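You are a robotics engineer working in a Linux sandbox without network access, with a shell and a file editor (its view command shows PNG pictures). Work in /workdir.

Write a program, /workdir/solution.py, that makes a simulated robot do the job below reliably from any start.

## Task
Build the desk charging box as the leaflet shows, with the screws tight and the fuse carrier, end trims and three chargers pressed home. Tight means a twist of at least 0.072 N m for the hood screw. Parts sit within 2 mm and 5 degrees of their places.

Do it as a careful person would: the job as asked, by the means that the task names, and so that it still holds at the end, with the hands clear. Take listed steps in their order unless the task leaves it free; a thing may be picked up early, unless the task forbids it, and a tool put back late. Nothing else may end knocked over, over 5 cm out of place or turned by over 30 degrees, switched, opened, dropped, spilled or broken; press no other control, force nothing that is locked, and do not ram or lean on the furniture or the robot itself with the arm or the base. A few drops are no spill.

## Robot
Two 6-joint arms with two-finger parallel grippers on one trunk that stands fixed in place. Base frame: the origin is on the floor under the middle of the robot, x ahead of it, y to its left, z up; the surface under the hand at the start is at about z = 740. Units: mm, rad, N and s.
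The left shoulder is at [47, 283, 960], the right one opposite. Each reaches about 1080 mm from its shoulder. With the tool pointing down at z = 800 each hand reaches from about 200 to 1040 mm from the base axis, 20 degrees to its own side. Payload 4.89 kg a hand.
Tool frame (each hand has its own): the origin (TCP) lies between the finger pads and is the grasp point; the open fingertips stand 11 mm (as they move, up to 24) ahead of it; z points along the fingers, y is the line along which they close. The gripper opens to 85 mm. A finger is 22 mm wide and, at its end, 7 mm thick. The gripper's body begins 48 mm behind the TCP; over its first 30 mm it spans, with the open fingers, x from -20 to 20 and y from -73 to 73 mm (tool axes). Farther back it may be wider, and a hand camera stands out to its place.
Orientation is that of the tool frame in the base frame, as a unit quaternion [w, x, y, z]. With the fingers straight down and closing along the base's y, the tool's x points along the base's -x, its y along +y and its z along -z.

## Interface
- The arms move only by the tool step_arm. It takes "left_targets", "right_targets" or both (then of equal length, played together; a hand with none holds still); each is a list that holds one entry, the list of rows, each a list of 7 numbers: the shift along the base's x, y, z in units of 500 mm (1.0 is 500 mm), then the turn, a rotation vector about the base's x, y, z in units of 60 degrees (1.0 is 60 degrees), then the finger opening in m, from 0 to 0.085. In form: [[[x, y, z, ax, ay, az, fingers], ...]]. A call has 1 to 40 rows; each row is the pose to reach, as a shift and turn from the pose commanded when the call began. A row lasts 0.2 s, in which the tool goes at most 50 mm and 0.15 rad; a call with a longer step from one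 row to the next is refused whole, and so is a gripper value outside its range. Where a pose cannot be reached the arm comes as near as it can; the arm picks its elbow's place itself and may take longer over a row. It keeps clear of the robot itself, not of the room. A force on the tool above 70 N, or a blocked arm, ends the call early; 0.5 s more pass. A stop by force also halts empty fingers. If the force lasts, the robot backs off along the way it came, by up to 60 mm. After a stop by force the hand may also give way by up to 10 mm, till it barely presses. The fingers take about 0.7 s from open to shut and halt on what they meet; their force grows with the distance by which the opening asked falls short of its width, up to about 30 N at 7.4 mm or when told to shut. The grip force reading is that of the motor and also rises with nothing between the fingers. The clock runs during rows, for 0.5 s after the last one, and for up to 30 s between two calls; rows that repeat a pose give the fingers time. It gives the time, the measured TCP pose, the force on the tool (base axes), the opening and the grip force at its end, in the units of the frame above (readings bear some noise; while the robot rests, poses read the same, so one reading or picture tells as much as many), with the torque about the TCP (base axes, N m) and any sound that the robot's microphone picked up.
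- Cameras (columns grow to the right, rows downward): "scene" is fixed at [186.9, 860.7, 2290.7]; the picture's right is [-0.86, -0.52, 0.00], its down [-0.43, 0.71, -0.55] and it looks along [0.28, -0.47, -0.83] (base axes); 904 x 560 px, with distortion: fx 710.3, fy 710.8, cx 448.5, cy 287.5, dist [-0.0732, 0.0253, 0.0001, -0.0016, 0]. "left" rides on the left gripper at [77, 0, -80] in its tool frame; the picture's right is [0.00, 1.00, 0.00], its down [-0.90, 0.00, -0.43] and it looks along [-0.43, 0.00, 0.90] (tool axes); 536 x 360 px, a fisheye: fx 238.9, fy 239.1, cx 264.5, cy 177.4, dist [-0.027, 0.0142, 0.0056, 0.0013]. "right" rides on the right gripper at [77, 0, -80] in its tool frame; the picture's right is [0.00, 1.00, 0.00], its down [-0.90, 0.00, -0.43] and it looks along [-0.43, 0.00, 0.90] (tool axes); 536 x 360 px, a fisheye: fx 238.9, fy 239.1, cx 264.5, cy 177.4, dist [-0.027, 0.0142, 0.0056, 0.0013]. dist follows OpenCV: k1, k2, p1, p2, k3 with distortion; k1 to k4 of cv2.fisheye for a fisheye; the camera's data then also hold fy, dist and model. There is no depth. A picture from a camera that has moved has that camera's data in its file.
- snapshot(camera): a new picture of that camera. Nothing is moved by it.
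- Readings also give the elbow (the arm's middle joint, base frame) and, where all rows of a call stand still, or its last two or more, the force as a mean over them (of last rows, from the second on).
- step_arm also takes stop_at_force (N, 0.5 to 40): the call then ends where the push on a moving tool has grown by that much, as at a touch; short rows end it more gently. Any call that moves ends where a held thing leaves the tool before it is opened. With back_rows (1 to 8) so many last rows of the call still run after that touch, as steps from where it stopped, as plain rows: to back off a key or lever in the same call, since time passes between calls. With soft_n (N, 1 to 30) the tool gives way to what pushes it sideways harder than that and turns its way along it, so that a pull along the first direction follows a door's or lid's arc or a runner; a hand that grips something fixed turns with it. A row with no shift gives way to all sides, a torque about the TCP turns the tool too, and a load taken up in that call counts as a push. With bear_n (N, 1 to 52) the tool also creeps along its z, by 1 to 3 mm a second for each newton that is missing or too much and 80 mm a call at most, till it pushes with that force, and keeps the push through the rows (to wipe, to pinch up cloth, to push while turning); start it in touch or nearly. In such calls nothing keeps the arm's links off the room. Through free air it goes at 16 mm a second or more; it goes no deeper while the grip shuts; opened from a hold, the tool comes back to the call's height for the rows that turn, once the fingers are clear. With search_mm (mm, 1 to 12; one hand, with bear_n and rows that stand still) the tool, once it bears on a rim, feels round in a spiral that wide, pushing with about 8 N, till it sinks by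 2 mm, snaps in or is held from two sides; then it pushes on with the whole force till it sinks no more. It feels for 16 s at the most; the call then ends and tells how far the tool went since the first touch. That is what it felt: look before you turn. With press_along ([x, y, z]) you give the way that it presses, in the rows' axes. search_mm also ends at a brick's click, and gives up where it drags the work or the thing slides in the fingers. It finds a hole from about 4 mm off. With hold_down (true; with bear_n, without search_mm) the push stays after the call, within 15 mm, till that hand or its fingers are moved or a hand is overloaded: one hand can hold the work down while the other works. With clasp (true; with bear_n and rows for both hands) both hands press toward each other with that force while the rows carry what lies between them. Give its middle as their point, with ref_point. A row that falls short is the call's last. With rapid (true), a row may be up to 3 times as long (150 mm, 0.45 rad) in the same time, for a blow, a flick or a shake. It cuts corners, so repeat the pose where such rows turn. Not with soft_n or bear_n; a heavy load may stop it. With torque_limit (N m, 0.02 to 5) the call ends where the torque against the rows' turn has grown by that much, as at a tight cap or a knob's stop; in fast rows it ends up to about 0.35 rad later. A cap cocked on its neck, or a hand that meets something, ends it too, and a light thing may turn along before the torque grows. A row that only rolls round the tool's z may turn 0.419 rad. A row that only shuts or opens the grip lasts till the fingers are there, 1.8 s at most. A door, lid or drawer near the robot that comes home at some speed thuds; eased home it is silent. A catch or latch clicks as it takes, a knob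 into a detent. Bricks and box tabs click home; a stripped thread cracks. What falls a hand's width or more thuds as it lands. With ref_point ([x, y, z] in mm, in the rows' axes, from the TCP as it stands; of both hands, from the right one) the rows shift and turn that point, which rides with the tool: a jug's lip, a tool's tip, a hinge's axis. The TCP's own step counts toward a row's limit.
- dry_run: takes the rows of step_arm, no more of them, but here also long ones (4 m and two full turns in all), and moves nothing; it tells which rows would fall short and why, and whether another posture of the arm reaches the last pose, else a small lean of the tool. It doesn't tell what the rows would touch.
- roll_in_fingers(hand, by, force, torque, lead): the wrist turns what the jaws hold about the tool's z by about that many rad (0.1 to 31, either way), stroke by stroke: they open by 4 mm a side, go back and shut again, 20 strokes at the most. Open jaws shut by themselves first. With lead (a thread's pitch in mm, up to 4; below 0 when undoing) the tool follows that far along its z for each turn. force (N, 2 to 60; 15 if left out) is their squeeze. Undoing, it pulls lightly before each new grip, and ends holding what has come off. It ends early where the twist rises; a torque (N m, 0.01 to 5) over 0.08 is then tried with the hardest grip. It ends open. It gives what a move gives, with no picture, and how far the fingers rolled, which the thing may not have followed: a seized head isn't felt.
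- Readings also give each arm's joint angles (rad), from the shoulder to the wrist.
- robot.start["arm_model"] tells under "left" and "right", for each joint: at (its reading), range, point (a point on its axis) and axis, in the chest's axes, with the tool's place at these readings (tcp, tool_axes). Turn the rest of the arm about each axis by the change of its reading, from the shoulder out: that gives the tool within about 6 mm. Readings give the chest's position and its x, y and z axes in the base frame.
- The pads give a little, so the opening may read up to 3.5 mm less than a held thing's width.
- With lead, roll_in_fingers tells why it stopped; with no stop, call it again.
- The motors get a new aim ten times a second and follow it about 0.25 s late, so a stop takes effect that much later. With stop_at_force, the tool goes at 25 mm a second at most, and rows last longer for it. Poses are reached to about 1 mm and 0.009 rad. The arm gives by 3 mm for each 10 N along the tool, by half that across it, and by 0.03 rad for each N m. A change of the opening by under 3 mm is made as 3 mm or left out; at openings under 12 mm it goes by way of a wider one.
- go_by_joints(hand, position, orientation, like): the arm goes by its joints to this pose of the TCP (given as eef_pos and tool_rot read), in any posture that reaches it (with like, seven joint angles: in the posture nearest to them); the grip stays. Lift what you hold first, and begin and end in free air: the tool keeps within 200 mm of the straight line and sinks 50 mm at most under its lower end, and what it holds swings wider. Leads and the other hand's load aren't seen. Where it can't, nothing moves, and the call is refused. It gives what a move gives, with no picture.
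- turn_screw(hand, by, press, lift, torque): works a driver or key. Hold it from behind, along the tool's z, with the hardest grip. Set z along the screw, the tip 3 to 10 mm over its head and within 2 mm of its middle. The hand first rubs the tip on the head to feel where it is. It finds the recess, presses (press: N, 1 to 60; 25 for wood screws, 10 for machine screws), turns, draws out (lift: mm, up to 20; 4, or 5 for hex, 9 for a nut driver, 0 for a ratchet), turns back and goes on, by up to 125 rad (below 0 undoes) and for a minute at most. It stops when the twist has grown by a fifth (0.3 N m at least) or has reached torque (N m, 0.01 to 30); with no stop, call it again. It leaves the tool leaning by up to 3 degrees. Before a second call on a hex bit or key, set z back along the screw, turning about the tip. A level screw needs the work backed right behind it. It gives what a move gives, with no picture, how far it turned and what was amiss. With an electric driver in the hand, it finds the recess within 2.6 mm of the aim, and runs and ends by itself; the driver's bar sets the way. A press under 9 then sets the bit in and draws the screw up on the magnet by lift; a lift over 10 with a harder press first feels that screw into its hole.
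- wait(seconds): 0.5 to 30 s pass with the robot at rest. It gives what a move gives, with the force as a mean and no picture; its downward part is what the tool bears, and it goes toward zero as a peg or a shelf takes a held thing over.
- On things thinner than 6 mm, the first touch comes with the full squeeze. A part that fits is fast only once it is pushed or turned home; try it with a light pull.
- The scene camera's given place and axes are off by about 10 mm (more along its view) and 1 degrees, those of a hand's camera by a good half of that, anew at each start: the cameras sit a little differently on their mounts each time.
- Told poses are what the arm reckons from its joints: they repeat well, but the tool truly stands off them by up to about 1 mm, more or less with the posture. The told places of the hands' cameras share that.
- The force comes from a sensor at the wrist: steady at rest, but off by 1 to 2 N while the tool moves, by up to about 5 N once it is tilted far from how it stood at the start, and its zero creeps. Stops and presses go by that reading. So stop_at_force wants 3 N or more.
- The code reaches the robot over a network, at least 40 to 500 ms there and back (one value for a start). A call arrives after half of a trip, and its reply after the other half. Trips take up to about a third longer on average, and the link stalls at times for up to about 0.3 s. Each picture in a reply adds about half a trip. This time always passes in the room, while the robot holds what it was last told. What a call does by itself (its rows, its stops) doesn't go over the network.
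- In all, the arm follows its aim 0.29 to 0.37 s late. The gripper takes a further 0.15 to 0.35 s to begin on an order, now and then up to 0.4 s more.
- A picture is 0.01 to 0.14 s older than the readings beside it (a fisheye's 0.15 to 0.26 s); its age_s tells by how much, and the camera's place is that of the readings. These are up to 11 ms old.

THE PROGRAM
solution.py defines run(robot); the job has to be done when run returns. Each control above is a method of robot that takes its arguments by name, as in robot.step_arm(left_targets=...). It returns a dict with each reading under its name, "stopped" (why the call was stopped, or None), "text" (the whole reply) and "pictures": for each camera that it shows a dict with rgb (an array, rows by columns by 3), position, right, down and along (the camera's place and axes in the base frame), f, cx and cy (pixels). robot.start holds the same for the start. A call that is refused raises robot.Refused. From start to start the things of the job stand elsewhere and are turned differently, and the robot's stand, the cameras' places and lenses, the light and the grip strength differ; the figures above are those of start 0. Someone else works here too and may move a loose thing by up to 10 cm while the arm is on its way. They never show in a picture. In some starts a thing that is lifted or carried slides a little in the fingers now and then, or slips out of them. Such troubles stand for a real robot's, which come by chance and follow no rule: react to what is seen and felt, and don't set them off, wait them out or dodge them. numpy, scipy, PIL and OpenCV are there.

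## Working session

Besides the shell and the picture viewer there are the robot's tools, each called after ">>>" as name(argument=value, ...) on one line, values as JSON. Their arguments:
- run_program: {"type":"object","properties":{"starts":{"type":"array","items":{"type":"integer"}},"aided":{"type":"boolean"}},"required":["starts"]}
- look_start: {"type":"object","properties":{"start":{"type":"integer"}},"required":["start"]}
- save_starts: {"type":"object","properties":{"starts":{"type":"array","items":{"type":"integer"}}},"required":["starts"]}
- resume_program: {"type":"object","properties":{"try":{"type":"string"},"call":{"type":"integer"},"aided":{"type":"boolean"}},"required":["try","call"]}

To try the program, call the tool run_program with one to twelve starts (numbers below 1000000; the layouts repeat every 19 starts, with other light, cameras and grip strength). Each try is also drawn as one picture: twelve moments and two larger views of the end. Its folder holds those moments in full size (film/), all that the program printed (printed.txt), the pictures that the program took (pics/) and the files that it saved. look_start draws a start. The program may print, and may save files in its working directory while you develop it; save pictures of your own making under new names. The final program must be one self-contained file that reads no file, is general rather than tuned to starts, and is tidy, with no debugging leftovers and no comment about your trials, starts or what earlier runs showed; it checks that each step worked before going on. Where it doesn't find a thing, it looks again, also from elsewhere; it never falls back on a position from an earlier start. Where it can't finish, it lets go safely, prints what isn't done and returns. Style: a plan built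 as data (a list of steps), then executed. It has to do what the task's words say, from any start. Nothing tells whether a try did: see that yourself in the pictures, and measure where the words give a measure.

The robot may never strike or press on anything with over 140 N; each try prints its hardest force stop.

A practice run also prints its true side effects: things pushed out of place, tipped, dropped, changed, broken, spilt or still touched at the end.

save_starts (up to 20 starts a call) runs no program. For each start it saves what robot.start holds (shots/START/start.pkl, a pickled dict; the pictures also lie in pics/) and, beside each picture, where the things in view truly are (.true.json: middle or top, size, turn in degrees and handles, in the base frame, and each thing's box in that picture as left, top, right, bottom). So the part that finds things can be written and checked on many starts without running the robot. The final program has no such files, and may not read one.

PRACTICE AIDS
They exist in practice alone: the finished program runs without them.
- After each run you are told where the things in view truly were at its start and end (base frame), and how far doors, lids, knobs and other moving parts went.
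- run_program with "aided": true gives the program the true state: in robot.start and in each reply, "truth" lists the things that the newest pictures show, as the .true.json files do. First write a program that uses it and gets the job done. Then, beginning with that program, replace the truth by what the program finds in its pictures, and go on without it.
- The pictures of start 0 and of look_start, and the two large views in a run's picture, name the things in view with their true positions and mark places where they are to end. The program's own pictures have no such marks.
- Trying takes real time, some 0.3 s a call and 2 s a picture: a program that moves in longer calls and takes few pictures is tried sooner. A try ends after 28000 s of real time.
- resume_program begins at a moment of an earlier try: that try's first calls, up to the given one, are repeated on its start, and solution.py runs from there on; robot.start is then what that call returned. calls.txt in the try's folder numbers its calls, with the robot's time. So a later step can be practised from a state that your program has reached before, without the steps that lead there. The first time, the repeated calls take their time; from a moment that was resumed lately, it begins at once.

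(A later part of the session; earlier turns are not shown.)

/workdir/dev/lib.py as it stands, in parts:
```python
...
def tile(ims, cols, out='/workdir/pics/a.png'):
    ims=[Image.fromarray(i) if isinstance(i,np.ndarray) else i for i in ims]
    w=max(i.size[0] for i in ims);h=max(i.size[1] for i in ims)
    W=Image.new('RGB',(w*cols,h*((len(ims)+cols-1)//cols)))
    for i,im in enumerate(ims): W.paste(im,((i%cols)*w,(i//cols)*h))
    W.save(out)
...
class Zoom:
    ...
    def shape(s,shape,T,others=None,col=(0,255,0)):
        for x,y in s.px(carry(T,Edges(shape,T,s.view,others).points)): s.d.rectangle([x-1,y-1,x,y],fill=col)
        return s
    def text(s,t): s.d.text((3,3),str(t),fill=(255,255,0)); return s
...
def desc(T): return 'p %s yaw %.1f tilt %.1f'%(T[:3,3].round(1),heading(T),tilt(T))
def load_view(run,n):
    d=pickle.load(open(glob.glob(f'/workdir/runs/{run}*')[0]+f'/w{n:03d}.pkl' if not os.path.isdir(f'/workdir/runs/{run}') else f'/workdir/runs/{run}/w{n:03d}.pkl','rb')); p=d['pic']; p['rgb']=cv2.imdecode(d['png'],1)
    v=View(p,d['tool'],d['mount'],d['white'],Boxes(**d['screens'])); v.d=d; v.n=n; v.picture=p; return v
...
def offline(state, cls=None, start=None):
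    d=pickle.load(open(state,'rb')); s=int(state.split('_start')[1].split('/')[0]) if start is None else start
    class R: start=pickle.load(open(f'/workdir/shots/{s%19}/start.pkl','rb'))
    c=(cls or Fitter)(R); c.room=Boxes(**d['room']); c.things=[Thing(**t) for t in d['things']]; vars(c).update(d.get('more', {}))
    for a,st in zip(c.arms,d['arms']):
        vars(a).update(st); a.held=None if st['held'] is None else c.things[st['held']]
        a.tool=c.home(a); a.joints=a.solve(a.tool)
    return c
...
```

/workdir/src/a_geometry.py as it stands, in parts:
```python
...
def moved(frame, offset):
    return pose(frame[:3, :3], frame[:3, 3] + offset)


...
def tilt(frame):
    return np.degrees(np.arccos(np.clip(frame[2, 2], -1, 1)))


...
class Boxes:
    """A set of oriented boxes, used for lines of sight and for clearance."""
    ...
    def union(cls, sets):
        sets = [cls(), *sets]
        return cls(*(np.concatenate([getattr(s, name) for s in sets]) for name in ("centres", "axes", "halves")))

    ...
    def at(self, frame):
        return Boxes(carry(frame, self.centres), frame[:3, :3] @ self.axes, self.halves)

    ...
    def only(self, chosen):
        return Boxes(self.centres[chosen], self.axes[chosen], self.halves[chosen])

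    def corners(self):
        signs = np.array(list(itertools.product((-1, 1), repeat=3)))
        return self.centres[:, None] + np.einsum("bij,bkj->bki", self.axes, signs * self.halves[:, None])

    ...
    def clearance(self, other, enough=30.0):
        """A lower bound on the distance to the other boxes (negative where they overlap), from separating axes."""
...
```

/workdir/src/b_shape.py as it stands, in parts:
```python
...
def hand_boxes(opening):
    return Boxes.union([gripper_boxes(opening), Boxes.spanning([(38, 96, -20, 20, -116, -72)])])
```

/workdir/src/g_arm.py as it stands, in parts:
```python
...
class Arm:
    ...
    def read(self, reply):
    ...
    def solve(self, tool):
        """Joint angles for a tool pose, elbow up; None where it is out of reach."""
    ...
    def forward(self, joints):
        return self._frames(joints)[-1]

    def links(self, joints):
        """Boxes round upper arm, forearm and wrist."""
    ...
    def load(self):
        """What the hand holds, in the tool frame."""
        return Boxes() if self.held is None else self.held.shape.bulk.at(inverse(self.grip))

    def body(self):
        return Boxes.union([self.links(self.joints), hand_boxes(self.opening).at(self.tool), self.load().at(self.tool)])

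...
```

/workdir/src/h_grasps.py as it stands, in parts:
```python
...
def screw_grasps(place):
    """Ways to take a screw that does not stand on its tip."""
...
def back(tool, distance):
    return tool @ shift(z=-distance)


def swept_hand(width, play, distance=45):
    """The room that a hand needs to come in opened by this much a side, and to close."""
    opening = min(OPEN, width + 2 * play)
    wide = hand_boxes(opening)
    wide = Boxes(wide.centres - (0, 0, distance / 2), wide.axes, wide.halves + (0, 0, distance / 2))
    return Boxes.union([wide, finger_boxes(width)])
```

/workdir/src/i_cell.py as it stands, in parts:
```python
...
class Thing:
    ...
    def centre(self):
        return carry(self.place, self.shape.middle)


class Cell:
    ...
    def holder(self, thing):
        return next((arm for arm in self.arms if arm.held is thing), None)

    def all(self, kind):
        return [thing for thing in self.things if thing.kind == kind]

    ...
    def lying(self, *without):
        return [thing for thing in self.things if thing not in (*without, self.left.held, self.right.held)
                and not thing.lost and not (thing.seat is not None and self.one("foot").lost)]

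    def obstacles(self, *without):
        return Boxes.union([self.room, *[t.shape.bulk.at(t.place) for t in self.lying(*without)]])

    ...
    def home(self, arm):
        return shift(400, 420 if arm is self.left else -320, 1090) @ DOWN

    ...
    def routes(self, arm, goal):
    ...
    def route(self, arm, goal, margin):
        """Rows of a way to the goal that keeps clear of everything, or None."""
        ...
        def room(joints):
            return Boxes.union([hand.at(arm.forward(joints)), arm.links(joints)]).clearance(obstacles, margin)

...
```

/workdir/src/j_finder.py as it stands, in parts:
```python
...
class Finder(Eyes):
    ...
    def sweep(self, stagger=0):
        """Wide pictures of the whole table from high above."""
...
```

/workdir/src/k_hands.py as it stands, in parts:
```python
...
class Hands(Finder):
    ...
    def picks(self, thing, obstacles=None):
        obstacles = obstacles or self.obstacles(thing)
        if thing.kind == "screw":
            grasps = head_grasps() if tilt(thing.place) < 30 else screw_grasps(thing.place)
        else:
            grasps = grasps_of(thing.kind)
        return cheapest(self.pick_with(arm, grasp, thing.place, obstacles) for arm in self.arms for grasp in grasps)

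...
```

```bash
cd /workdir; ls runs | tr '\n' ' '; echo; python3 - <<'E'
import pickle,numpy as np
np.set_printoptions(suppress=True,precision=1)
for s in range(19):
    T=pickle.load(open(f'shots/all{s}.pkl','rb'))
    T=T if isinstance(T,list) else list(T.values())
    print(s,[(np.round(t['centre']).astype(int).tolist(),round(t['yaw']),round(t['tilt'])) for t in T if t['name']=='hood screw' and (t['tilt']>15 or t['centre'][2]<755)], sum(t['name']=='hood screw' for t in T))
E
sed -n 1,60p src/d_camera.py
```

```text
002_start1 003_start1 004_start0 006_start1 006_start10 006_start11 006_start12 006_start13 006_start15 006_start17 006_start2 006_start3 006_start5 006_start6 006_start8 007_start0 008_start0 009_start0 010_start0 011_start0 012_start0 013_start0 014_start0 015_start0 016_start0 017_start0 018_start0 019_start0 020_start0 021_start0 022_start0 023_start0 024_start0 025_start0 026_start0 027_start0 028_start19 028_start20 028_start21 028_start22 028_start23 028_start24 028_start25 028_start26 028_start27 028_start28 028_start29 028_start30 029_start0 029_start1 029_start2 030_start0 030_start1 030_start2 030_start3 031_start1 031_start2 031_start4 031_start5 031_start6 031_start7 031_start8 031_start9 
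0 [([651, -459, 743], 125, 78)] 4
1 [([680, -294, 755], 54, 78), ([676, -339, 755], -144, 78), ([582, -486, 743], -38, 78)] 4
2 [([629, -385, 756], 113, 77), ([733, -301, 756], 60, 77)] 4
3 [([734, -534, 743], -87, 78), ([731, -324, 756], -44, 77)] 4
4 [([653, -388, 743], 105, 78), ([689, -464, 755], -101, 78)] 4
5 [([558, -381, 743], -89, 78)] 4
6 [([594, -459, 755], 114, 78), ([557, -274, 743], -94, 78), ([679, -295, 755], -146, 78)] 4
7 [([737, -511, 756], 16, 77)] 4
8 [([751, -137, 743], 87, 78), ([557, -201, 748], -126, 180), ([595, -341, 756], 160, 77)] 4
9 [([604, -323, 743], 178, 78), ([597, -520, 743], -160, 78)] 4
10 [([828, -209, 756], -155, 77), ([767, -233, 756], -169, 77), ([775, -373, 747], -99, 113)] 4
11 [([589, -496, 755], -99, 78)] 4
12 [([772, -240, 743], 153, 78), ([619, -277, 756], 72, 77), ([682, -478, 743], -133, 78)] 4
13 [([783, -517, 748], -74, 0)] 4
14 [([737, -263, 756], 97, 77), ([639, -386, 756], -6, 77)] 4
15 [([742, -577, 743], -61, 78)] 4
16 [([832, -145, 748], 53, 180), ([737, -249, 756], -117, 77), ([657, -314, 743], -81, 78)] 4
17 [([784, -260, 756], 148, 77), ([753, -298, 756], 165, 77), ([692, -400, 756], -54, 77)] 4
18 [] 1


# ---------------------------------------------------------------- hand cameras

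MOUNT = shift(77, 0, -80) @ turn(Y, -25.47) @ turn(Z, 90)

# Straight pieces of one open finger's outline in the tool frame; the other finger mirrors them.
FINGER_OUTLINE = np.array([
    ((-10.47, -42.52, 8.56), (-10.98, -42.70, -25.15)), ((6.09, -42.75, 11.10), (-7.25, -42.64, 10.74)),
    ((6.85, -56.18, -24.09), (6.61, -56.26, -10.51)), ((11.64, -71.70, -60.52), (11.57, -74.27, -41.25)),
    ((6.93, -67.37, -33.45), (6.55, -61.84, -31.09)), ((-11.57, -61.55, -43.37), (-12.17, -60.54, -53.89)),
    ((16.73, -35.98, -59.97), (16.34, -40.77, -54.45)), ((9.68, -14.77, -48.42), (9.55, -8.23, -48.36)),
    ((9.72, -6.63, -48.79), (9.63, -2.34, -49.91)), ((11.74, -73.31, -37.34), (11.68, -71.34, -35.29)),
    ((11.67, -69.12, -34.50), (11.72, -65.51, -35.17)), ((11.70, -56.06, -32.46), (11.84, -54.21, -29.66)),
    ((-11.05, -43.12, -26.33), (-10.74, -45.39, -26.49)), ((6.81, -56.18, -1.98), (7.11, -54.70, 2.39))])


def sample(image, pixels):
    pixels = np.asarray(pixels, np.float32)
    count = pixels.size // 2
    padded = np.resize(pixels.reshape(-1, 2), (count // 1024 + 1, 1024, 2))
    values = cv2.remap(image, padded, None, cv2.INTER_LINEAR, borderMode=cv2.BORDER_REPLICATE)
    return values.reshape(-1, *image.shape[2:])[:count].reshape(*pixels.shape[:-1], *image.shape[2:])


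class Lens:
    """The fisheye model."""

    def __init__(self, picture):
        self.focal = np.array([picture["f"], picture["fy"]])
        self.centre = np.array([picture["cx"], picture["cy"]])
        self.terms = np.array(picture["dist"], float)
        self.size = np.array(picture["rgb"].shape[1::-1])

    def _stretch(self, angle):
        square = angle * angle
        k = self.terms
        return 1 + square * (k[0] + square * (k[1] + square * (k[2] + square * k[3])))

    def project(self, points):
        radius = np.hypot(points[..., 0], points[..., 1]) + 1e-9
        angle = np.arctan2(radius, points[..., 2])
        return points[..., :2] * (angle * self._stretch(angle) / radius)[..., None] * self.focal + self.centre

    def rays(self, pixels):
        plane = (np.asarray(pixels, float) - self.centre) / self.focal
        radius = np.hypot(plane[..., 0], plane[..., 1]) + 1e-9
        angle = radius
        for _ in range(6):
            angle = radius / self._stretch(angle)
        return np.concatenate([plane * (np.sin(angle) / radius)[..., None], np.cos(angle)[..., None]], -1)

    def covers(self, pixels, margin=3):
        inside = ((pixels > margin) & (pixels < self.size - 1 - margin)).all(-1)
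        return inside & (np.linalg.norm(pixels - self.centre, axis=-1) < self.centre[0] - margin)

    def line(self, points, alongs):
        """Pixels of edge points, the edge's unit normals there, and the pixels that 1 mm of it covers."""
        pixels = self.project(points)
        step = (self.project(points + 0.1 * alongs) - pixels) * 10
```

```bash
cd /workdir; cat > dev/sc1.py <<'E'
import sys; exec(open('/workdir/dev/lib.py').read())
log=lambda *a:None
def mapview(c, ctr, half=70, k=4, extra=()):
    im=Image.new('RGB',(int(2*half*k),)*2,(200,200,200)); d=ImageDraw.Draw(im,'RGBA')
    def px(p): return ((ctr[1]-p[1]+half)*k,(ctr[0]-p[0]+half)*k)
    items=[(t.kind,t.shape.bulk.at(t.place)) for t in c.lying()]+[('room',c.room.only(np.arange(len(c.room))>0))]+list(extra)
    polys=[]
    for kind,b in items:
        for C in b.corners(): polys.append((C[:,2].max(),kind,C))
    for top,kind,C in sorted(polys,key=lambda p:p[0]):
        h=cv2.convexHull(C[:,:2].astype(np.float32))[:,0]
        col={'screw':(200,160,0,255),'hand':(255,0,0,60),'room':(0,0,0,80)}.get(kind,(90,60,160,70))
        d.polygon([px(p) for p in h],fill=col,outline=(0,0,0,255))
        if kind not in('screw','hand'): d.text(px(C.mean(0)),'%s %d'%(kind,top),fill=(0,0,0,255))
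    return im
if __name__=='__main__':
    ims=[]
    for s in (1,4,5,6,8,9):
        f=sorted(glob.glob(f'/workdir/runs/031_start{s}/state_*.pkl'))[-1]
        c=offline(f,Builder)
        for t in c.all('screw'):
            if t.seat is None and not c.holder(t) and tilt(t.place)>30:
                p=c.picks(t)
                print(s,desc(t.place),[(q.arm.name,q.grasp.width,q.play) for q in p])
                im=mapview(c,t.centre,55); ImageDraw.Draw(im).text((3,3),f'{s} {t.centre.round()}',fill=(255,0,0)); ims.append(im)
    tile(ims,3)
E
python3 dev/sc1.py
```

```text
1 p [ 668.3 -337.1  754. ] yaw -16.1 tilt 78.0 [('right', 8.8, 7.0), ('right', 8.8, 7.0)]
1 p [ 551.6 -537.8  742. ] yaw -139.7 tilt 78.0 []
4 p [ 660.4 -386.   742. ] yaw -162.0 tilt 78.0 [('right', 8.8, 7.0), ('right', 8.8, 7.0)]
5 p [ 551.9 -386.2  742. ] yaw 39.2 tilt 78.0 [('right', 4.1, 7.0), ('right', 4.1, 7.0), ('right', 8.8, 7.0), ('right', 8.8, 7.0)]
6 p [ 564.4 -269.6  742. ] yaw -145.6 tilt 78.0 []
6 p [ 595.  -472.3  756.4] yaw 106.6 tilt 180.0 []
8 p [ 558.  -200.6  756.4] yaw -150.2 tilt 180.0 []
8 p [ 745.2 -131.1  742. ] yaw -41.4 tilt 78.0 []
```

View /workdir/pics/a.png

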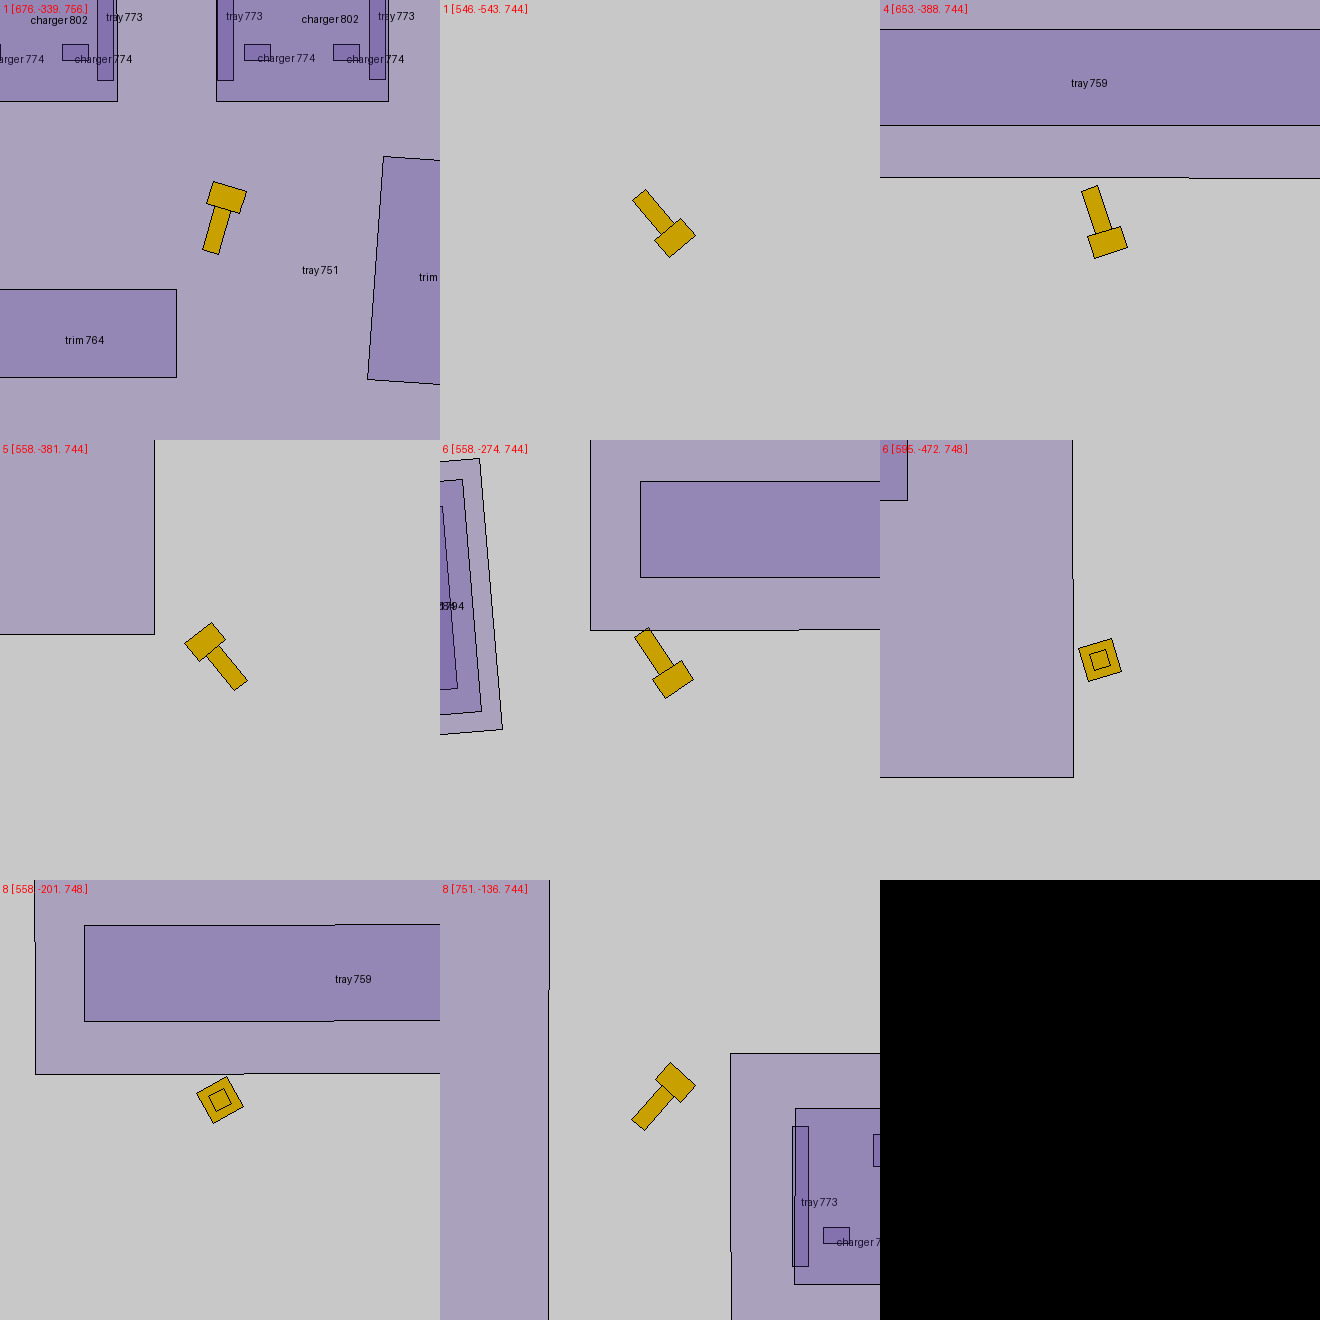

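```bash
cd /workdir; f=runs/031_start4/log.txt; n=$(grep -n "did not close on the screw" $f | head -1 | cut -d: -f1); sed -n "$((n-32)),${n}p" $f | cut -c1-260; echo; f=runs/031_start1/log.txt; n=$(grep -n "tip does not find" $f | head -1 | cut -d: -f1); sed -n "$((n-42)),${n}p" $f | cut -c1-240
```

```text
[496 1160s]     picture 137 right
[496 1160s]   confirm 0.93 [ 0.11  0.15 -0.08] [ 0.4 -0.3 -0.1]
[497 1160s]     step_arm 2  r [697.2, -473.8, 791.5] F[-0.2, -0.1, -0.5] M[0.02, -0.02, 0.0] w18.0 g0.1 t 1102.4  
[497 1160s]     settle [ 0.4  0.9 -0.3]
[498 1161s]     step_arm 4  r [696.8, -475.1, 791.8] F[0.0, -0.4, -0.2] M[0.07, 0.0, 0.01] w18.0 g0.0 t 1104.0  
[498 1161s]     settle [-0.  -0.4  0. ]
[499 1164s]     step_arm 15 {'stop_at_force': 5} r [696.5, -474.4, 775.6] F[-0.2, -0.3, 0.7] M[0.09, 0.02, 0.0] w18.0 g0.0 t 1107.6 STOP stopped in row 15 (right hand): the force on the tool changed by as much as was asked; the commanded pose now lies on the r
[500 1167s]     step_arm 10 {'bear_n': 8, 'press_along': [0, 0, -1]} r [696.5, -474.4, 775.6] F[-3.0, 0.2, 8.7] M[0.06, -0.01, 0.01] w18.0 g0.1 t 1110.4  
[501 1171s]     step_arm 3  r [696.8, -474.1, 775.5] F[-0.4, 1.5, 8.1] M[0.06, -0.03, 0.02] w4.1 g33.6 t 1112.5  
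[502 1173s]     step_arm 4  r [696.4, -474.5, 806.4] F[-0.2, 0.1, -0.7] M[0.0, -0.01, 0.0] w4.1 g33.5 t 1114.1  
[503 1174s]     picture 138 right
[503 1174s]   in hand 0.92 [0.04 0.05 0.23] [0. 0. 0.]
[503 1174s] hand over to 8.8 [-0.  -3.5 36.3] y-90.0 t180.0 at [591.6  -0.5 923.7] y159.7 t38.1
[504 1178s]     step_arm 16  r [608.6, -6.7, 937.6] F[1.7, -0.3, 0.0] M[0.03, 0.18, 0.03] w4.1 g33.8 t 1118.7  
[505 1180s]     picture 139 right
[505 1180s]   in hand 0.94 [0.1  0.05 0.05] [-0. -0. -0.]
[506 1185s]     step_arm 20  l [559.1, 157.3, 1043.1] F[-0.1, -0.3, -0.6] M[0.03, -0.08, 0.08] w19.2 g0.0 t 1125.0  
[507 1188s]     step_arm 11  l [534.1, 8.3, 1001.5] F[-0.5, -0.6, -0.1] M[0.06, -0.13, 0.13] w19.2 g0.1 t 1128.0  
[508 1189s]     picture 140 left
[509 1190s]     step_arm 8  l [533.3, 8.1, 1001.5] F[-0.4, -0.5, -0.2] M[0.06, -0.13, 0.12] w19.2 g0.2 t 1130.8  
[510 1191s]     picture 141 left
[511 1195s]     step_arm 14  l [555.1, 6.5, 972.6] F[-0.7, -0.1, -0.3] M[0.0, -0.18, 0.06] w19.2 g0.0 t 1135.1  
[512 1195s]     picture 142 left
[512 1196s]   taker sees 0.94 [ 0.37 -1.5   0.61] [ 1.  -0.9 -0.2]
[513 1197s]     step_arm 2  l [564.7, 7.5, 963.0] F[-0.9, -0.3, 0.3] M[0.02, -0.13, 0.09] w19.2 g0.0 t 1136.8  
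[513 1197s]     settle [ 0.2 -0.   0.4]
[514 1198s]     step_arm 4  l [564.5, 7.3, 962.4] F[-0.3, -0.4, 0.2] M[0.04, -0.08, 0.1] w19.2 g0.0 t 1138.5  
[514 1198s]     settle [-0.  -0.2 -0.2]
[515 1200s]     step_arm 8 {'stop_at_force': 5} l [570.4, 6.8, 954.7] F[-0.8, -0.2, -0.4] M[0.01, -0.2, 0.09] w19.2 g0.1 t 1140.9  
[516 1201s]     step_arm 3  l [569.4, 6.5, 955.7] F[-0.6, -0.6, 0.3] M[0.07, -0.08, 0.12] w0.0 g29.3 t 1142.6 STOP stopped in row 2 (left hand): the held thing left the tool; the commanded pose is now the measured one stopped in row 2 (left hand): the held thi
[517 1202s]     step_arm 3  l [569.4, 6.5, 955.7] F[-0.3, -0.8, -0.4] M[0.09, -0.12, 0.12] w18.7 g0.1 t 1144.6  
[518 1204s]     step_arm 4  l [543.4, 9.8, 991.5] F[-0.2, -0.4, -0.5] M[0.05, -0.12, 0.09] w18.7 g0.0 t 1146.2  
[518 1204s] TROUBLE start screw screw the fingers did not close on the screw

[680 1500s]     picture 186 right
[680 1500s]   confirm 0.95 [-0.08  0.06 -0.22] [-0.2 -0.1  0. ]
[681 1501s]     step_arm 2  r [462.6, -301.3, 780.0] F[0.1, -0.2, 0.8] M[0.02, 0.01, 0.03] w18.2 g0.0 t 1627.1  stops so far: 1, the hardest at 70 N
[681 1501s]     settle [-0.3  0.6  0.1]
[682 1502s]     step_arm 4  r [463.9, -301.8, 779.8] F[0.0, -0.2, 0.7] M[0.02, 0.0, 0.02] w18.2 g0.0 t 1628.9  stops so far: 1, the hardest at 70 N
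[682 1502s]     settle [ 1.   0.1 -0.1]
[683 1502s]     step_arm 4  r [462.3, -302.0, 779.9] F[0.5, -0.1, 0.5] M[0.02, 0.06, 0.03] w18.2 g0.1 t 1630.7  stops so far: 1, the hardest at 70 N
[683 1502s]     settle [-0.6 -0.1 -0. ]
[684 1503s]     step_arm 4  r [462.4, -302.2, 780.1] F[0.3, -0.3, 0.8] M[0.03, 0.04, 0.04] w18.2 g0.0 t 1632.4  stops so far: 1, the hardest at 70 N
[685 1504s]     step_arm 15 {'stop_at_force': 5} r [463.6, -302.1, 764.6] F[0.4, 0.0, 1.4] M[-0.02, 0.03, 0.03] w18.2 g0.1 t 1635.9 STOP stopped in row 13 (right hand): the force on the tool changed by as much as was asked; the commanded po
[686 1505s]     step_arm 10 {'bear_n': 8, 'press_along': [0, 0, -1]} r [463.6, -302.1, 764.5] F[-1.1, -0.2, 6.7] M[0.0, 0.06, 0.03] w18.2 g0.0 t 1638.8  stops so far: 1, the hardest at 70 N
[687 1507s]     step_arm 3  r [463.2, -302.2, 764.3] F[-1.2, -0.4, 6.4] M[0.02, 0.07, 0.02] w3.8 g22.1 t 1641.0  stops so far: 1, the hardest at 70 N
[688 1508s]     step_arm 4  r [463.0, -302.0, 797.1] F[0.4, -0.2, 0.1] M[0.03, 0.02, 0.0] w3.8 g21.8 t 1642.7  stops so far: 1, the hardest at 70 N
[689 1509s]     picture 187 right
[689 1509s]   in hand 0.95 [-0.06 -0.07  0.05] [ 0. -0. -0.]
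[689 1509s] hand over to 8.8 [-0.  -3.5 36.3] y90.0 t180.0 at [491.7  -2.3 924.6] y140.8 t48.0
[690 1511s]     step_arm 12  r [504.5, -12.8, 941.3] F[1.1, 0.9, 0.4] M[-0.13, 0.07, 0.13] w3.8 g22.3 t 1646.6  stops so far: 1, the hardest at 70 N
[691 1512s]     picture 188 right
[691 1512s]   in hand 0.94 [-0.01  0.   -0.03] [ 0. -0. -0.]
[692 1515s]     step_arm 19  l [427.7, 28.5, 990.7] F[-0.2, -0.3, 1.3] M[0.08, 0.19, -0.03] w18.2 g0.1 t 1652.0  stops so far: 1, the hardest at 70 N
[693 1515s]     picture 189 left
[694 1517s]     step_arm 8  l [427.6, 28.1, 989.3] F[-0.4, -0.3, 1.6] M[0.09, 0.18, -0.04] w18.2 g0.0 t 1655.0  stops so far: 1, the hardest at 70 N
[695 1518s]     picture 190 left
[696 1521s]     step_arm 14  l [451.4, 18.8, 967.4] F[0.0, -0.5, 0.9] M[0.1, 0.14, 0.0] w18.2 g0.0 t 1659.6  stops so far: 1, the hardest at 70 N
[697 1522s]     picture 191 left
[697 1522s]   taker sees 0.91 [-0.26 -0.88 -2.45] [ 0.8 -0.6 -0.2]
[698 1523s]     step_arm 2  l [464.2, 14.3, 955.9] F[-0.2, -0.4, 0.6] M[0.08, 0.13, -0.02] w18.2 g0.0 t 1661.5  stops so far: 1, the hardest at 70 N
[698 1523s]     settle [-0.3 -0.  -0. ]
[699 1524s]     step_arm 8 {'stop_at_force': 5} l [471.2, 11.5, 948.8] F[-0.6, -0.1, 1.3] M[0.05, 0.12, -0.05] w18.2 g0.1 t 1664.0  stops so far: 1, the hardest at 70 N
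[700 1525s]     step_arm 3  l [471.9, 11.5, 948.6] F[-0.5, -0.1, 1.8] M[0.1, 0.19, -0.02] w9.0 g25.7 t 1666.0  stops so far: 1, the hardest at 70 N
[701 1527s]     step_arm 3  r [504.8, -12.6, 941.1] F[0.5, 1.1, -0.2] M[-0.11, 0.02, 0.12] w12.2 g0.0 t 1667.7  stops so far: 1, the hardest at 70 N
[702 1528s]     step_arm 5  r [531.7, -38.0, 1000.3] F[0.8, 1.0, -0.4] M[-0.09, 0.09, 0.11] w12.2 g0.1 t 1669.7  stops so far: 1, the hardest at 70 N
[703 1529s]     picture 192 left
[703 1529s]   in hand 0.87 [-0.03 -1.77 -0.03] [-0. -0. -0.]
[704 1531s]     step_arm 11  r [400.1, -319.7, 1090.0] F[0.4, 0.0, 0.7] M[-0.01, 0.05, 0.01] w12.2 g0.0 t 1673.4  stops so far: 1, the hardest at 70 N
[705 1534s]     step_arm 15  l [624.1, 144.6, 837.8] F[-0.1, -0.4, 1.0] M[0.03, -0.01, -0.03] w9.0 g25.3 t 1677.4  stops so far: 1, the hardest at 70 N
[706 1534s]     picture 193 left
[706 1534s]   in hand 0.88 [-0.06  0.41  0.05] [ 0. -0.  0.]
[706 1535s]   box 0.71 [-0.19  0.54 -0.03] [0. 0. 0.]
[706 1535s]   hole [-0.  -0.6  0. ]
[707 1537s]     step_arm 3  l [632.7, 143.6, 828.0] F[-0.1, -0.1, 0.8] M[-0.02, -0.01, -0.03] w9.0 g25.9 t 1680.3  stops so far: 1, the hardest at 70 N
[708 1539s]     step_arm 10 {'stop_at_force': 5} l [633.0, 144.2, 820.1] F[-0.5, -0.4, 2.1] M[0.06, -0.03, -0.03] w9.0 g26.2 t 1683.3  stops so far: 1, the hardest at 70 N
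[708 1539s] TROUBLE start screw screw the screw's tip does not find the hood
```

```bash
cd /workdir; cat src/b_shape.py | sed -n 70,125p; cat dev/show.py dev/t6.py
```

```text
            outs.append(np.tile(Z, (len(angle), 1)))
            marks.append(np.ones(len(angle)))
        self.points, self.alongs, self.outs, self.marks = map(np.concatenate, (points, alongs, outs, marks))

    def _round_edges(self, solids):
        self.radii = np.zeros(len(self.points))
        for solid in solids:
            box, radius = Boxes.spanning([solid]), solid[7]
            depth = box.halves[0] - abs(self.points - box.centres[0])
            on_edge = ((abs(depth) < 0.01).sum(1) == 2) & (depth > -0.01).all(1)
            self.radii[on_edge] = radius
            self.marks[on_edge & (depth.max(1) < radius)] = 0

    def _cover_faces(self, rings):
        points, normals = [], []
        for (span, _, _), axis, side in itertools.product(self.items, range(3), range(2)):
            found = grid(*[span[k, side:side + 1] if k == axis else self._steps(span[k], 2.5 * self.spacing)
                           for k in range(3)]).reshape(-1, 3)
            points.append(found)
            normals.append(np.tile(np.eye(3)[axis] * (2 * side - 1), (len(found), 1)))
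        points, normals = np.concatenate(points), np.concatenate(normals)
        labels = self._label(points - 0.05 * normals)
        bare = (labels > 0) & (self._label(points + 0.05 * normals) == 0)
        for x, y, z, radius in rings:
            bare &= np.linalg.norm(points - (x, y, z), axis=1) > radius + 1
        self.skin, self.normals, self.tints = points[bare], normals[bare], labels[bare] - 1

    def apart(self, a, b):
        """How far two poses of this shape are apart, as far as can be told."""
        return min((gap(a @ twin, b) for twin in self.twins), key=lambda pair: pair[0] + pair[1])


def finger_reach(opening):
    """How far the fingertips stand ahead of the TCP."""
    return np.sqrt(57.5 ** 2 - (opening / 2 - 5.7) ** 2) - 33.0


def finger_boxes(opening):
    inner, tip = opening / 2, finger_reach(opening)
    spans = []
    for side in (-1, 1):
        spans += [(-11, 11, side * inner, side * (inner + 7.5), tip - 37.5, tip),
                  (-7.5, 7.5, side * (inner + 7.5), side * (inner + 13.6), tip - 42, tip - 8),
                  (-19.5, 19.5, side * inner, side * (inner + 15), tip - 62, tip - 39),
                  (-13.5, 13.5, side * (inner + 15), side * (inner + 32), tip - 62, tip - 44)]
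    return Boxes.spanning(spans)


def gripper_boxes(opening):
    width = max(opening / 2 + 32, 56)
    return Boxes.union([finger_boxes(opening),
                        Boxes.spanning([(-20, 20, -width, width, -90, -48), (-38, 38, -45, 45, -160, -74)])])


def hand_boxes(opening):
    return Boxes.union([gripper_boxes(opening), Boxes.spanning([(38, 96, -20, 20, -116, -72)])])
"""show.py RUN kind half n n n ... : zooms with the believed pose drawn (held one, else nearest to the eye)"""
exec(open('/workdir/dev/lib.py').read())
import sys
run,kind,half=sys.argv[1],sys.argv[2],float(sys.argv[3]); s=SHAPES[kind]; ims=[]
for n in map(int,sys.argv[4:]):
    v=load_view(run,n)
    C=[p for k,p in v.d['held'] if k==kind] or [p for k,p in v.d['things'] if k==kind]
    T=min(C,key=lambda p:np.linalg.norm(v.project(carry(p,s.middle))-(268,150)))
    O=Boxes.union([SHAPES[k].boxes.at(p) for k,p in v.d['things'] if p is not T and np.linalg.norm(p-T)>.01])
    z=Zoom(v,carry(T,s.middle),half,size=320,gamma=.7)
    if kind=='screw': draw_screw(z,T).text('%d %s'%(n,v.d['hand']))
    else: z.shape(s,T,O).text('%d %s e%.2f c%.2f'%(n,v.d['hand'],edge_support(s,T,[v],O)[0],colour_support(s,T,[v],O)))
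    ims.append(z.im)
tile(ims,min(len(ims),5 if len(ims)>8 else 4))
exec(open('/workdir/dev/lib.py').read())
import sys
r=sys.argv[1]; ids=list(map(int,sys.argv[2:]))
tile([load_view(r,n).picture['rgb'] for n in ids],3)
```

```bash
cd /workdir; python3 dev/show.py 031_start4 screw 22 138 139 140 141 142; cp pics/a.png pics/b.png;  python3 dev/show.py 031_start1 screw 22 187 188 189 190 191 192 193 194; python3 -c "
from PIL import Image
a,b=Image.open('pics/a.png'),Image.open('pics/b.png'); W=Image.new('RGB',(1280,a.size[1]+b.size[1])); W.paste(b,(0,0)); W.paste(a,(0,b.size[1])); W.save('pics/c.png')"; grep -n "STOP" runs/031_start4/log.txt | sed -n '/held thing/p' | cut -c1-700
```

```text
902:[516 1201s]     step_arm 3  l [569.4, 6.5, 955.7] F[-0.6, -0.6, 0.3] M[0.07, -0.08, 0.12] w0.0 g29.3 t 1142.6 STOP stopped in row 2 (left hand): the held thing left the tool; the commanded pose is now the measured one stopped in row 2 (left hand): the held thing left the tool; the commanded pose is now the measured one
```

View /workdir/pics/c.png

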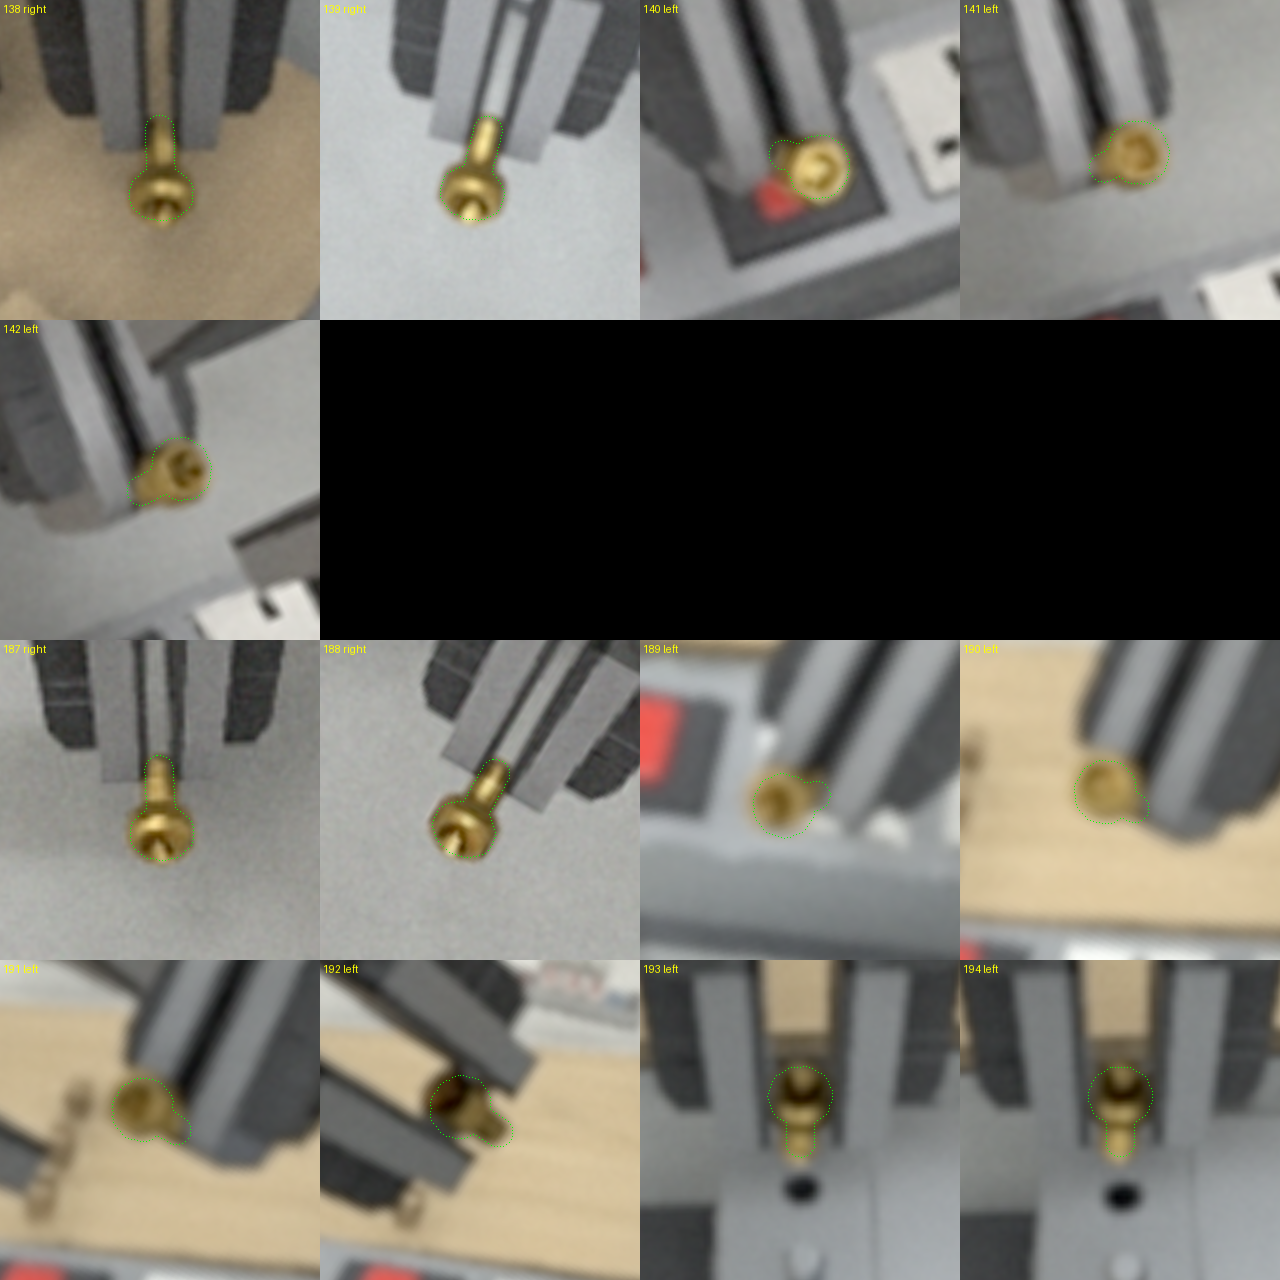

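```bash
cd /workdir; cat > /tmp/d1.py <<'E'
exec(open('/workdir/dev/lib.py').read())
f=sorted(glob.glob('/workdir/runs/031_start5/state_*.pkl'))[-1]
c=offline(f,Builder); t=[t for t in c.all('screw') if t.seat is None][0]
print(c.room.corners().min(1),c.room.corners().max(1))
for p in c.picks(t):
    arm=p.arm; tool=back(t.place@p.grasp.tool,35); arm.asked=18
    print(p.grasp.width,desc(tool),arm.solve(tool),c.route(arm,tool,7) is not None, arm.links(arm.solve(tool)).clearance(c.obstacles()), hand_boxes(85).at(tool).clearance(c.obstacles()), hand_boxes(18).at(tool).clearance(c.obstacles()))
f=sorted(glob.glob('/workdir/runs/031_start1/state_*.pkl'))[-1]
c=offline(f,Builder); t=[t for t in c.all('screw') if t.seat is None and t.centre[1]<-500][0]
print(c.room.corners().min(1),c.room.corners().max(1))
for g in screw_grasps(t.place):
    arm=c.right; tool=t.place@g.tool; ob=c.obstacles(t); j=arm.solve(tool)
    print(g.width,desc(tool),j, [round(arm.links(j).only([k]).clearance(ob),1) for k in range(5)], swept_hand(g.width,3).at(moved(tool,1.5*Z)).clearance(ob,5))
E
python3 /tmp/d1.py; grep -n "no clear way" -B6 runs/031_start5/log.txt | head -20 | cut -c1-200
```

```text
[[    0.   -1500.     640.  ]
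 [ 1092.23 -1418.82     0.  ]
 [ -625.34  -872.01     0.  ]] [[2000.   1500.    740.  ]
 [1485.49 1582.83 2000.  ]
 [1475.97 -562.73 2000.  ]]
4.1 p [ 548.  -389.5  801.2] yaw 39.2 tilt 180.0 [-0.2   0.34  2.17  2.51  1.57  2.26] True 6.746351880251382 30.0 24.7673307813581
4.1 p [ 548.  -389.5  801.2] yaw -140.8 tilt 180.0 [-0.2   0.34  2.17  2.51  1.57 -0.89] True 6.746351879416807 30.0 24.76733078142711
8.8 p [ 556.4 -382.6  802.1] yaw 39.2 tilt 180.0 [-0.18  0.35  2.15  2.5   1.57  2.27] True 11.991452604501916 30.0 25.679696750833894
8.8 p [ 556.4 -382.6  802.1] yaw -140.8 tilt 180.0 [-0.18  0.35  2.15  2.5   1.57 -0.87] True 11.99145260364989 30.0 25.679696750902902
[[    0.   -1500.     640.  ]
 [ 1088.14 -1514.26     0.  ]
 [ -617.2   -977.74     0.  ]] [[2000.   1500.    740.  ]
 [1487.33 1487.77 2000.  ]
 [1484.38 -666.41 2000.  ]]
4.1 p [ 555.5 -534.4  766.2] yaw 40.3 tilt 180.0 [-0.48  0.45  2.13  2.59  1.57  1.96] [30.0, np.float64(14.8), np.float64(-0.5), 30.0, 30.0] 3.1779273552364202
4.1 p [ 555.5 -534.4  766.2] yaw -139.7 tilt 180.0 [-0.48  0.45  2.13  2.59  1.57 -1.18] [30.0, np.float64(14.8), np.float64(-0.5), 30.0, 30.0] 3.1779273552364202
8.8 p [ 541.2 -546.6  767.1] yaw 40.3 tilt 180.0 [-0.52  0.44  2.17  2.6   1.57  1.92] [30.0, np.float64(7.6), np.float64(-7.4), 30.0, 30.0] 4.101141840807372
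8.8 p [ 541.2 -546.6  767.1] yaw -139.7 tilt 180.0 [-0.52  0.44  2.17  2.6   1.57 -1.22] [30.0, np.float64(7.6), np.float64(-7.4), 30.0, 30.0] 4.101141840807372
8.8 p [ 547.3 -541.4  767.1] yaw 40.3 tilt 180.0 [-0.5   0.44  2.15  2.59  1.57  1.94] [30.0, np.float64(10.6), np.float64(-4.5), 30.0, 30.0] 4.101141840807372
8.8 p [ 547.3 -541.4  767.1] yaw -139.7 tilt 180.0 [-0.5   0.44  2.15  2.59  1.57 -1.2 ] [30.0, np.float64(10.6), np.float64(-4.5), 30.0, 30.0] 4.101141840807372
8.8 p [ 535.1 -551.8  767.1] yaw 40.3 tilt 180.0 [-0.53  0.43  2.18  2.61  1.57  1.91] [30.0, np.float64(4.6), np.float64(-10.3), 30.0, 30.0] 4.101141840807372
8.8 p [ 535.1 -551.8  767.1] yaw -139.7 tilt 180.0 [-0.53  0.43  2.18  2.61  1.57 -1.24] [30.0, np.float64(4.6), np.float64(-10.3), 30.0, 30.0] 4.101141840807372
16.4 p [ 545.3 -543.1  766.2] yaw 130.3 tilt 180.0 [-0.51  0.44  2.16  2.6   1.57  0.36] [30.0, np.float64(9.6), np.float64(-5.5), 30.0, 30.0] 3.2902180885226926
16.4 p [ 545.3 -543.1  766.2] yaw -49.7 tilt 180.0 [-0.51  0.44  2.16  2.6   1.57 -2.78] [30.0, np.float64(9.6), np.float64(-5.5), 30.0, 30.0] 3.2902180885226926
16.4 p [ 539.8 -536.6  766.2] yaw 130.3 tilt 180.0 [-0.5   0.43  2.18  2.61  1.57  0.37] [30.0, np.float64(15.1), np.float64(0.1), 30.0, 30.0] 3.2902180885226926
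16.4 p [ 539.8 -536.6  766.2] yaw -49.7 tilt 180.0 [-0.5   0.43  2.18  2.61  1.57 -2.77] [30.0, np.float64(15.1), np.float64(0.1), 30.0, 30.0] 3.2902180885226926
16.4 p [ 550.8 -549.6  766.2] yaw 130.3 tilt 180.0 [-0.51  0.45  2.14  2.59  1.57  0.36] [30.0, np.float64(4.0), np.float64(-11.1), 30.0, 30.0] 3.2902180885226926
16.4 p [ 550.8 -549.6  766.2] yaw -49.7 tilt 180.0 [-0.51  0.45  2.14  2.59  1.57 -2.79] [30.0, np.float64(4.0), np.float64(-11.1), 30.0, 30.0] 3.2902180885226926
890-[509 1178s]     picture 139 right
891-[509 1178s] HEAD 0.96 [-0.08 -0.66 -0.  ] [ 0. -0.  0.]
892-[509 1178s] DONE start screw screw d[-0.1 -0.5 -0.1] yaw -156 tilt 0/0
893-[509 1178s] snap 509 {}
894-[509 1178s] STEP start screw screw (178, 15, 35.0) 0
895-[509 1178s] take screw right 4.1 [-24.7   0.    0. ] y-0.0 t102.0 7.0
896:[509 1182s] TROUBLE start screw screw no clear way for the right arm
897-[509 1182s] STEP start screw screw (178, 15, 35.0) 1
898-[510 1185s]     wait  {'seconds': 0.5} l [400.2, 420.0, 1090.0] F[-0.1, -0.6, 0.4] M[0.1, -0.01, 0.0] w85.3 g0.0 r [578.4, 287.6, 832.6] F[-0.7, -1.3, -1.0] M[0.23, -0.08, -0.02] w85.3 g0.2 t 1101
899-[511 1186s]     step_arm 2  r [578.6, 287.5, 845.5] F[-0.9, -1.1, -1.5] M[0.19, -0.08, -0.05] w18.5 g0.0 t 1102.8  
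900-[511 1186s] take screw right 4.1 [-24.7   0.    0. ] y-0.0 t102.0 7.0
901:[511 1191s] TROUBLE start screw screw no clear way for the right arm
902-[511 1191s] STEP start screw screw (178, 15, 35.0) 2
903-[512 1193s]     wait  {'seconds': 0.5} l [400.2, 420.0, 1090.0] F[-0.1, -0.3, 0.3] M[0.06, -0.01, 0.01] w85.3 g0.0 r [578.6, 287.5, 845.5] F[-0.9, -1.4, -1.3] M[0.23, -0.08, -0.05] w18.5 g0.1 t 11
904-[513 1193s]     step_arm 2  r [578.8, 288.0, 858.8] F[-0.8, -1.7, -1.6] M[0.31, -0.07, -0.07] w18.5 g0.2 t 1109.1  
905-[513 1194s] take screw right 4.1 [-24.7   0.    0. ] y-0.0 t102.0 7.0
906:[513 1200s] TROUBLE start screw screw no clear way for the right arm
907-[513 1200s] STEP start screw screw (178, 15, 35.0) 3
908-[514 1202s]     wait  {'seconds': 0.5} l [400.2, 420.1, 1090.0] F[-0.2, -0.6, 0.2] M[0.12, -0.03, 0.01] w85.3 g0.2 r [578.7, 287.9, 858.6] F[-0.7, -1.7, -1.6] M[0.31, -0.05, -0.06] w18.5 g0.0 t 11
909-[514 1203s] take screw right 4.1 [-24.7   0.    0. ] y-0.0 t102.0 7.0
```

```bash
cd /workdir; cat > /tmp/d1.py <<'E'
exec(open('/workdir/dev/lib.py').read())
f=sorted(glob.glob('/workdir/runs/031_start5/state_*.pkl'))[-1]
c=offline(f,Builder); t=[t for t in c.all('screw') if t.seat is None][0]
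v=load_view('031_start5',139); arm=c.right; arm.tool=v.tool; arm.joints=arm.solve(arm.tool); arm.opening=85; arm.asked=18
print(desc(arm.tool),arm.joints)
p=c.picks(t)[0]; goal=back(t.place@p.grasp.tool,35)
print('home',c.route(arm,c.home(arm),7) is not None,'goal',c.route(arm,goal,7) is not None)
obst=Boxes.union([c.obstacles(),c.left.body()])
hand=hand_boxes(85)
for vias in list(c.routes(arm,goal))[:30]:
    if any(x is None for x in vias): continue
    stops=[arm.joints,*vias,arm.solve(goal)]
    rows=[arm.joints]+[j for a,b in zip(stops,stops[1:]) for j in arm.sweep(a,b)]
    print(len(vias),[ (int(min(arm.links(j).clearance(c.obstacles()),hand.at(arm.forward(j)).clearance(c.obstacles()))),int(Boxes.union([arm.links(j),hand.at(arm.forward(j))]).clearance(c.left.body()))) for j in rows if Boxes.union([arm.links(j),hand.at(arm.forward(j))]).clearance(obst)<8])
E
python3 /tmp/d1.py
```

```text
p [578.3 287.7 832.6] yaw -59.9 tilt 164.9 [ 0.72  1.05  0.82  1.92  1.31 -1.37]
home True goal False
0 [(6, 30), (4, 30), (3, 30), (2, 30), (6, 30)]
1 [(7, 30), (5, 30), (6, 30)]
1 [(6, 30), (6, 30), (6, 30)]
2 [(6, 30), (6, 30), (6, 30)]
1 [(6, 30)]
1 [(6, 30), (6, 30), (6, 30), (6, 30)]
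2 [(6, 30), (6, 30), (6, 30), (6, 30)]
1 [(6, 30)]
1 [(6, 30), (5, 30), (5, 30), (5, 30), (6, 30)]
2 [(6, 30), (5, 30), (5, 30), (5, 30), (6, 30)]
1 [(6, 30)]
1 [(6, 30), (5, 30), (4, 30), (4, 30), (4, 30), (5, 30), (6, 30)]
2 [(6, 30), (5, 30), (4, 30), (4, 30), (4, 30), (5, 30), (6, 30)]
1 [(6, 30)]
1 [(6, 30), (4, 30), (2, 30), (2, 30), (2, 30), (2, 30), (4, 30), (6, 30)]
2 [(6, 30), (4, 30), (2, 30), (2, 30), (2, 30), (2, 30), (4, 30), (6, 30)]
1 [(6, 30)]
1 [(6, 30), (3, 30), (1, 30), (0, 30), (0, 30), (0, 30), (0, 30), (0, 30), (2, 30), (4, 30), (6, 30)]
2 [(6, 30), (3, 30), (1, 30), (0, 30), (0, 30), (0, 30), (0, 30), (0, 30), (2, 30), (4, 30), (6, 30)]
3 [(6, 30), (6, 30), (6, 30)]
3 [(6, 30), (6, 30), (6, 30), (6, 30)]
3 [(6, 30), (5, 30), (5, 30), (5, 30), (6, 30)]
3 [(6, 30), (5, 30), (4, 30), (4, 30), (4, 30), (5, 30), (6, 30)]
3 [(6, 30), (4, 30), (2, 30), (2, 30), (2, 30), (2, 30), (4, 30), (6, 30)]
3 [(6, 30), (3, 30), (1, 30), (0, 30), (0, 30), (0, 30), (0, 30), (0, 30), (2, 30), (4, 30), (6, 30)]
4 [(6, 30), (6, 30), (6, 30), (6, 30), (6, 30)]
4 [(6, 30), (4, 30), (3, 30), (3, 30), (3, 30), (5, 30), (6, 30), (6, 30)]
4 [(6, 30), (3, 30), (1, 30), (0, 30), (0, 30), (0, 30), (0, 30), (2, 30), (4, 30), (6, 30), (6, 30)]
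4 [(6, 30), (6, 30), (6, 30), (6, 30)]
4 [(7, 30), (5, 30), (3, 30), (3, 30), (4, 30), (6, 30), (6, 30)]
```

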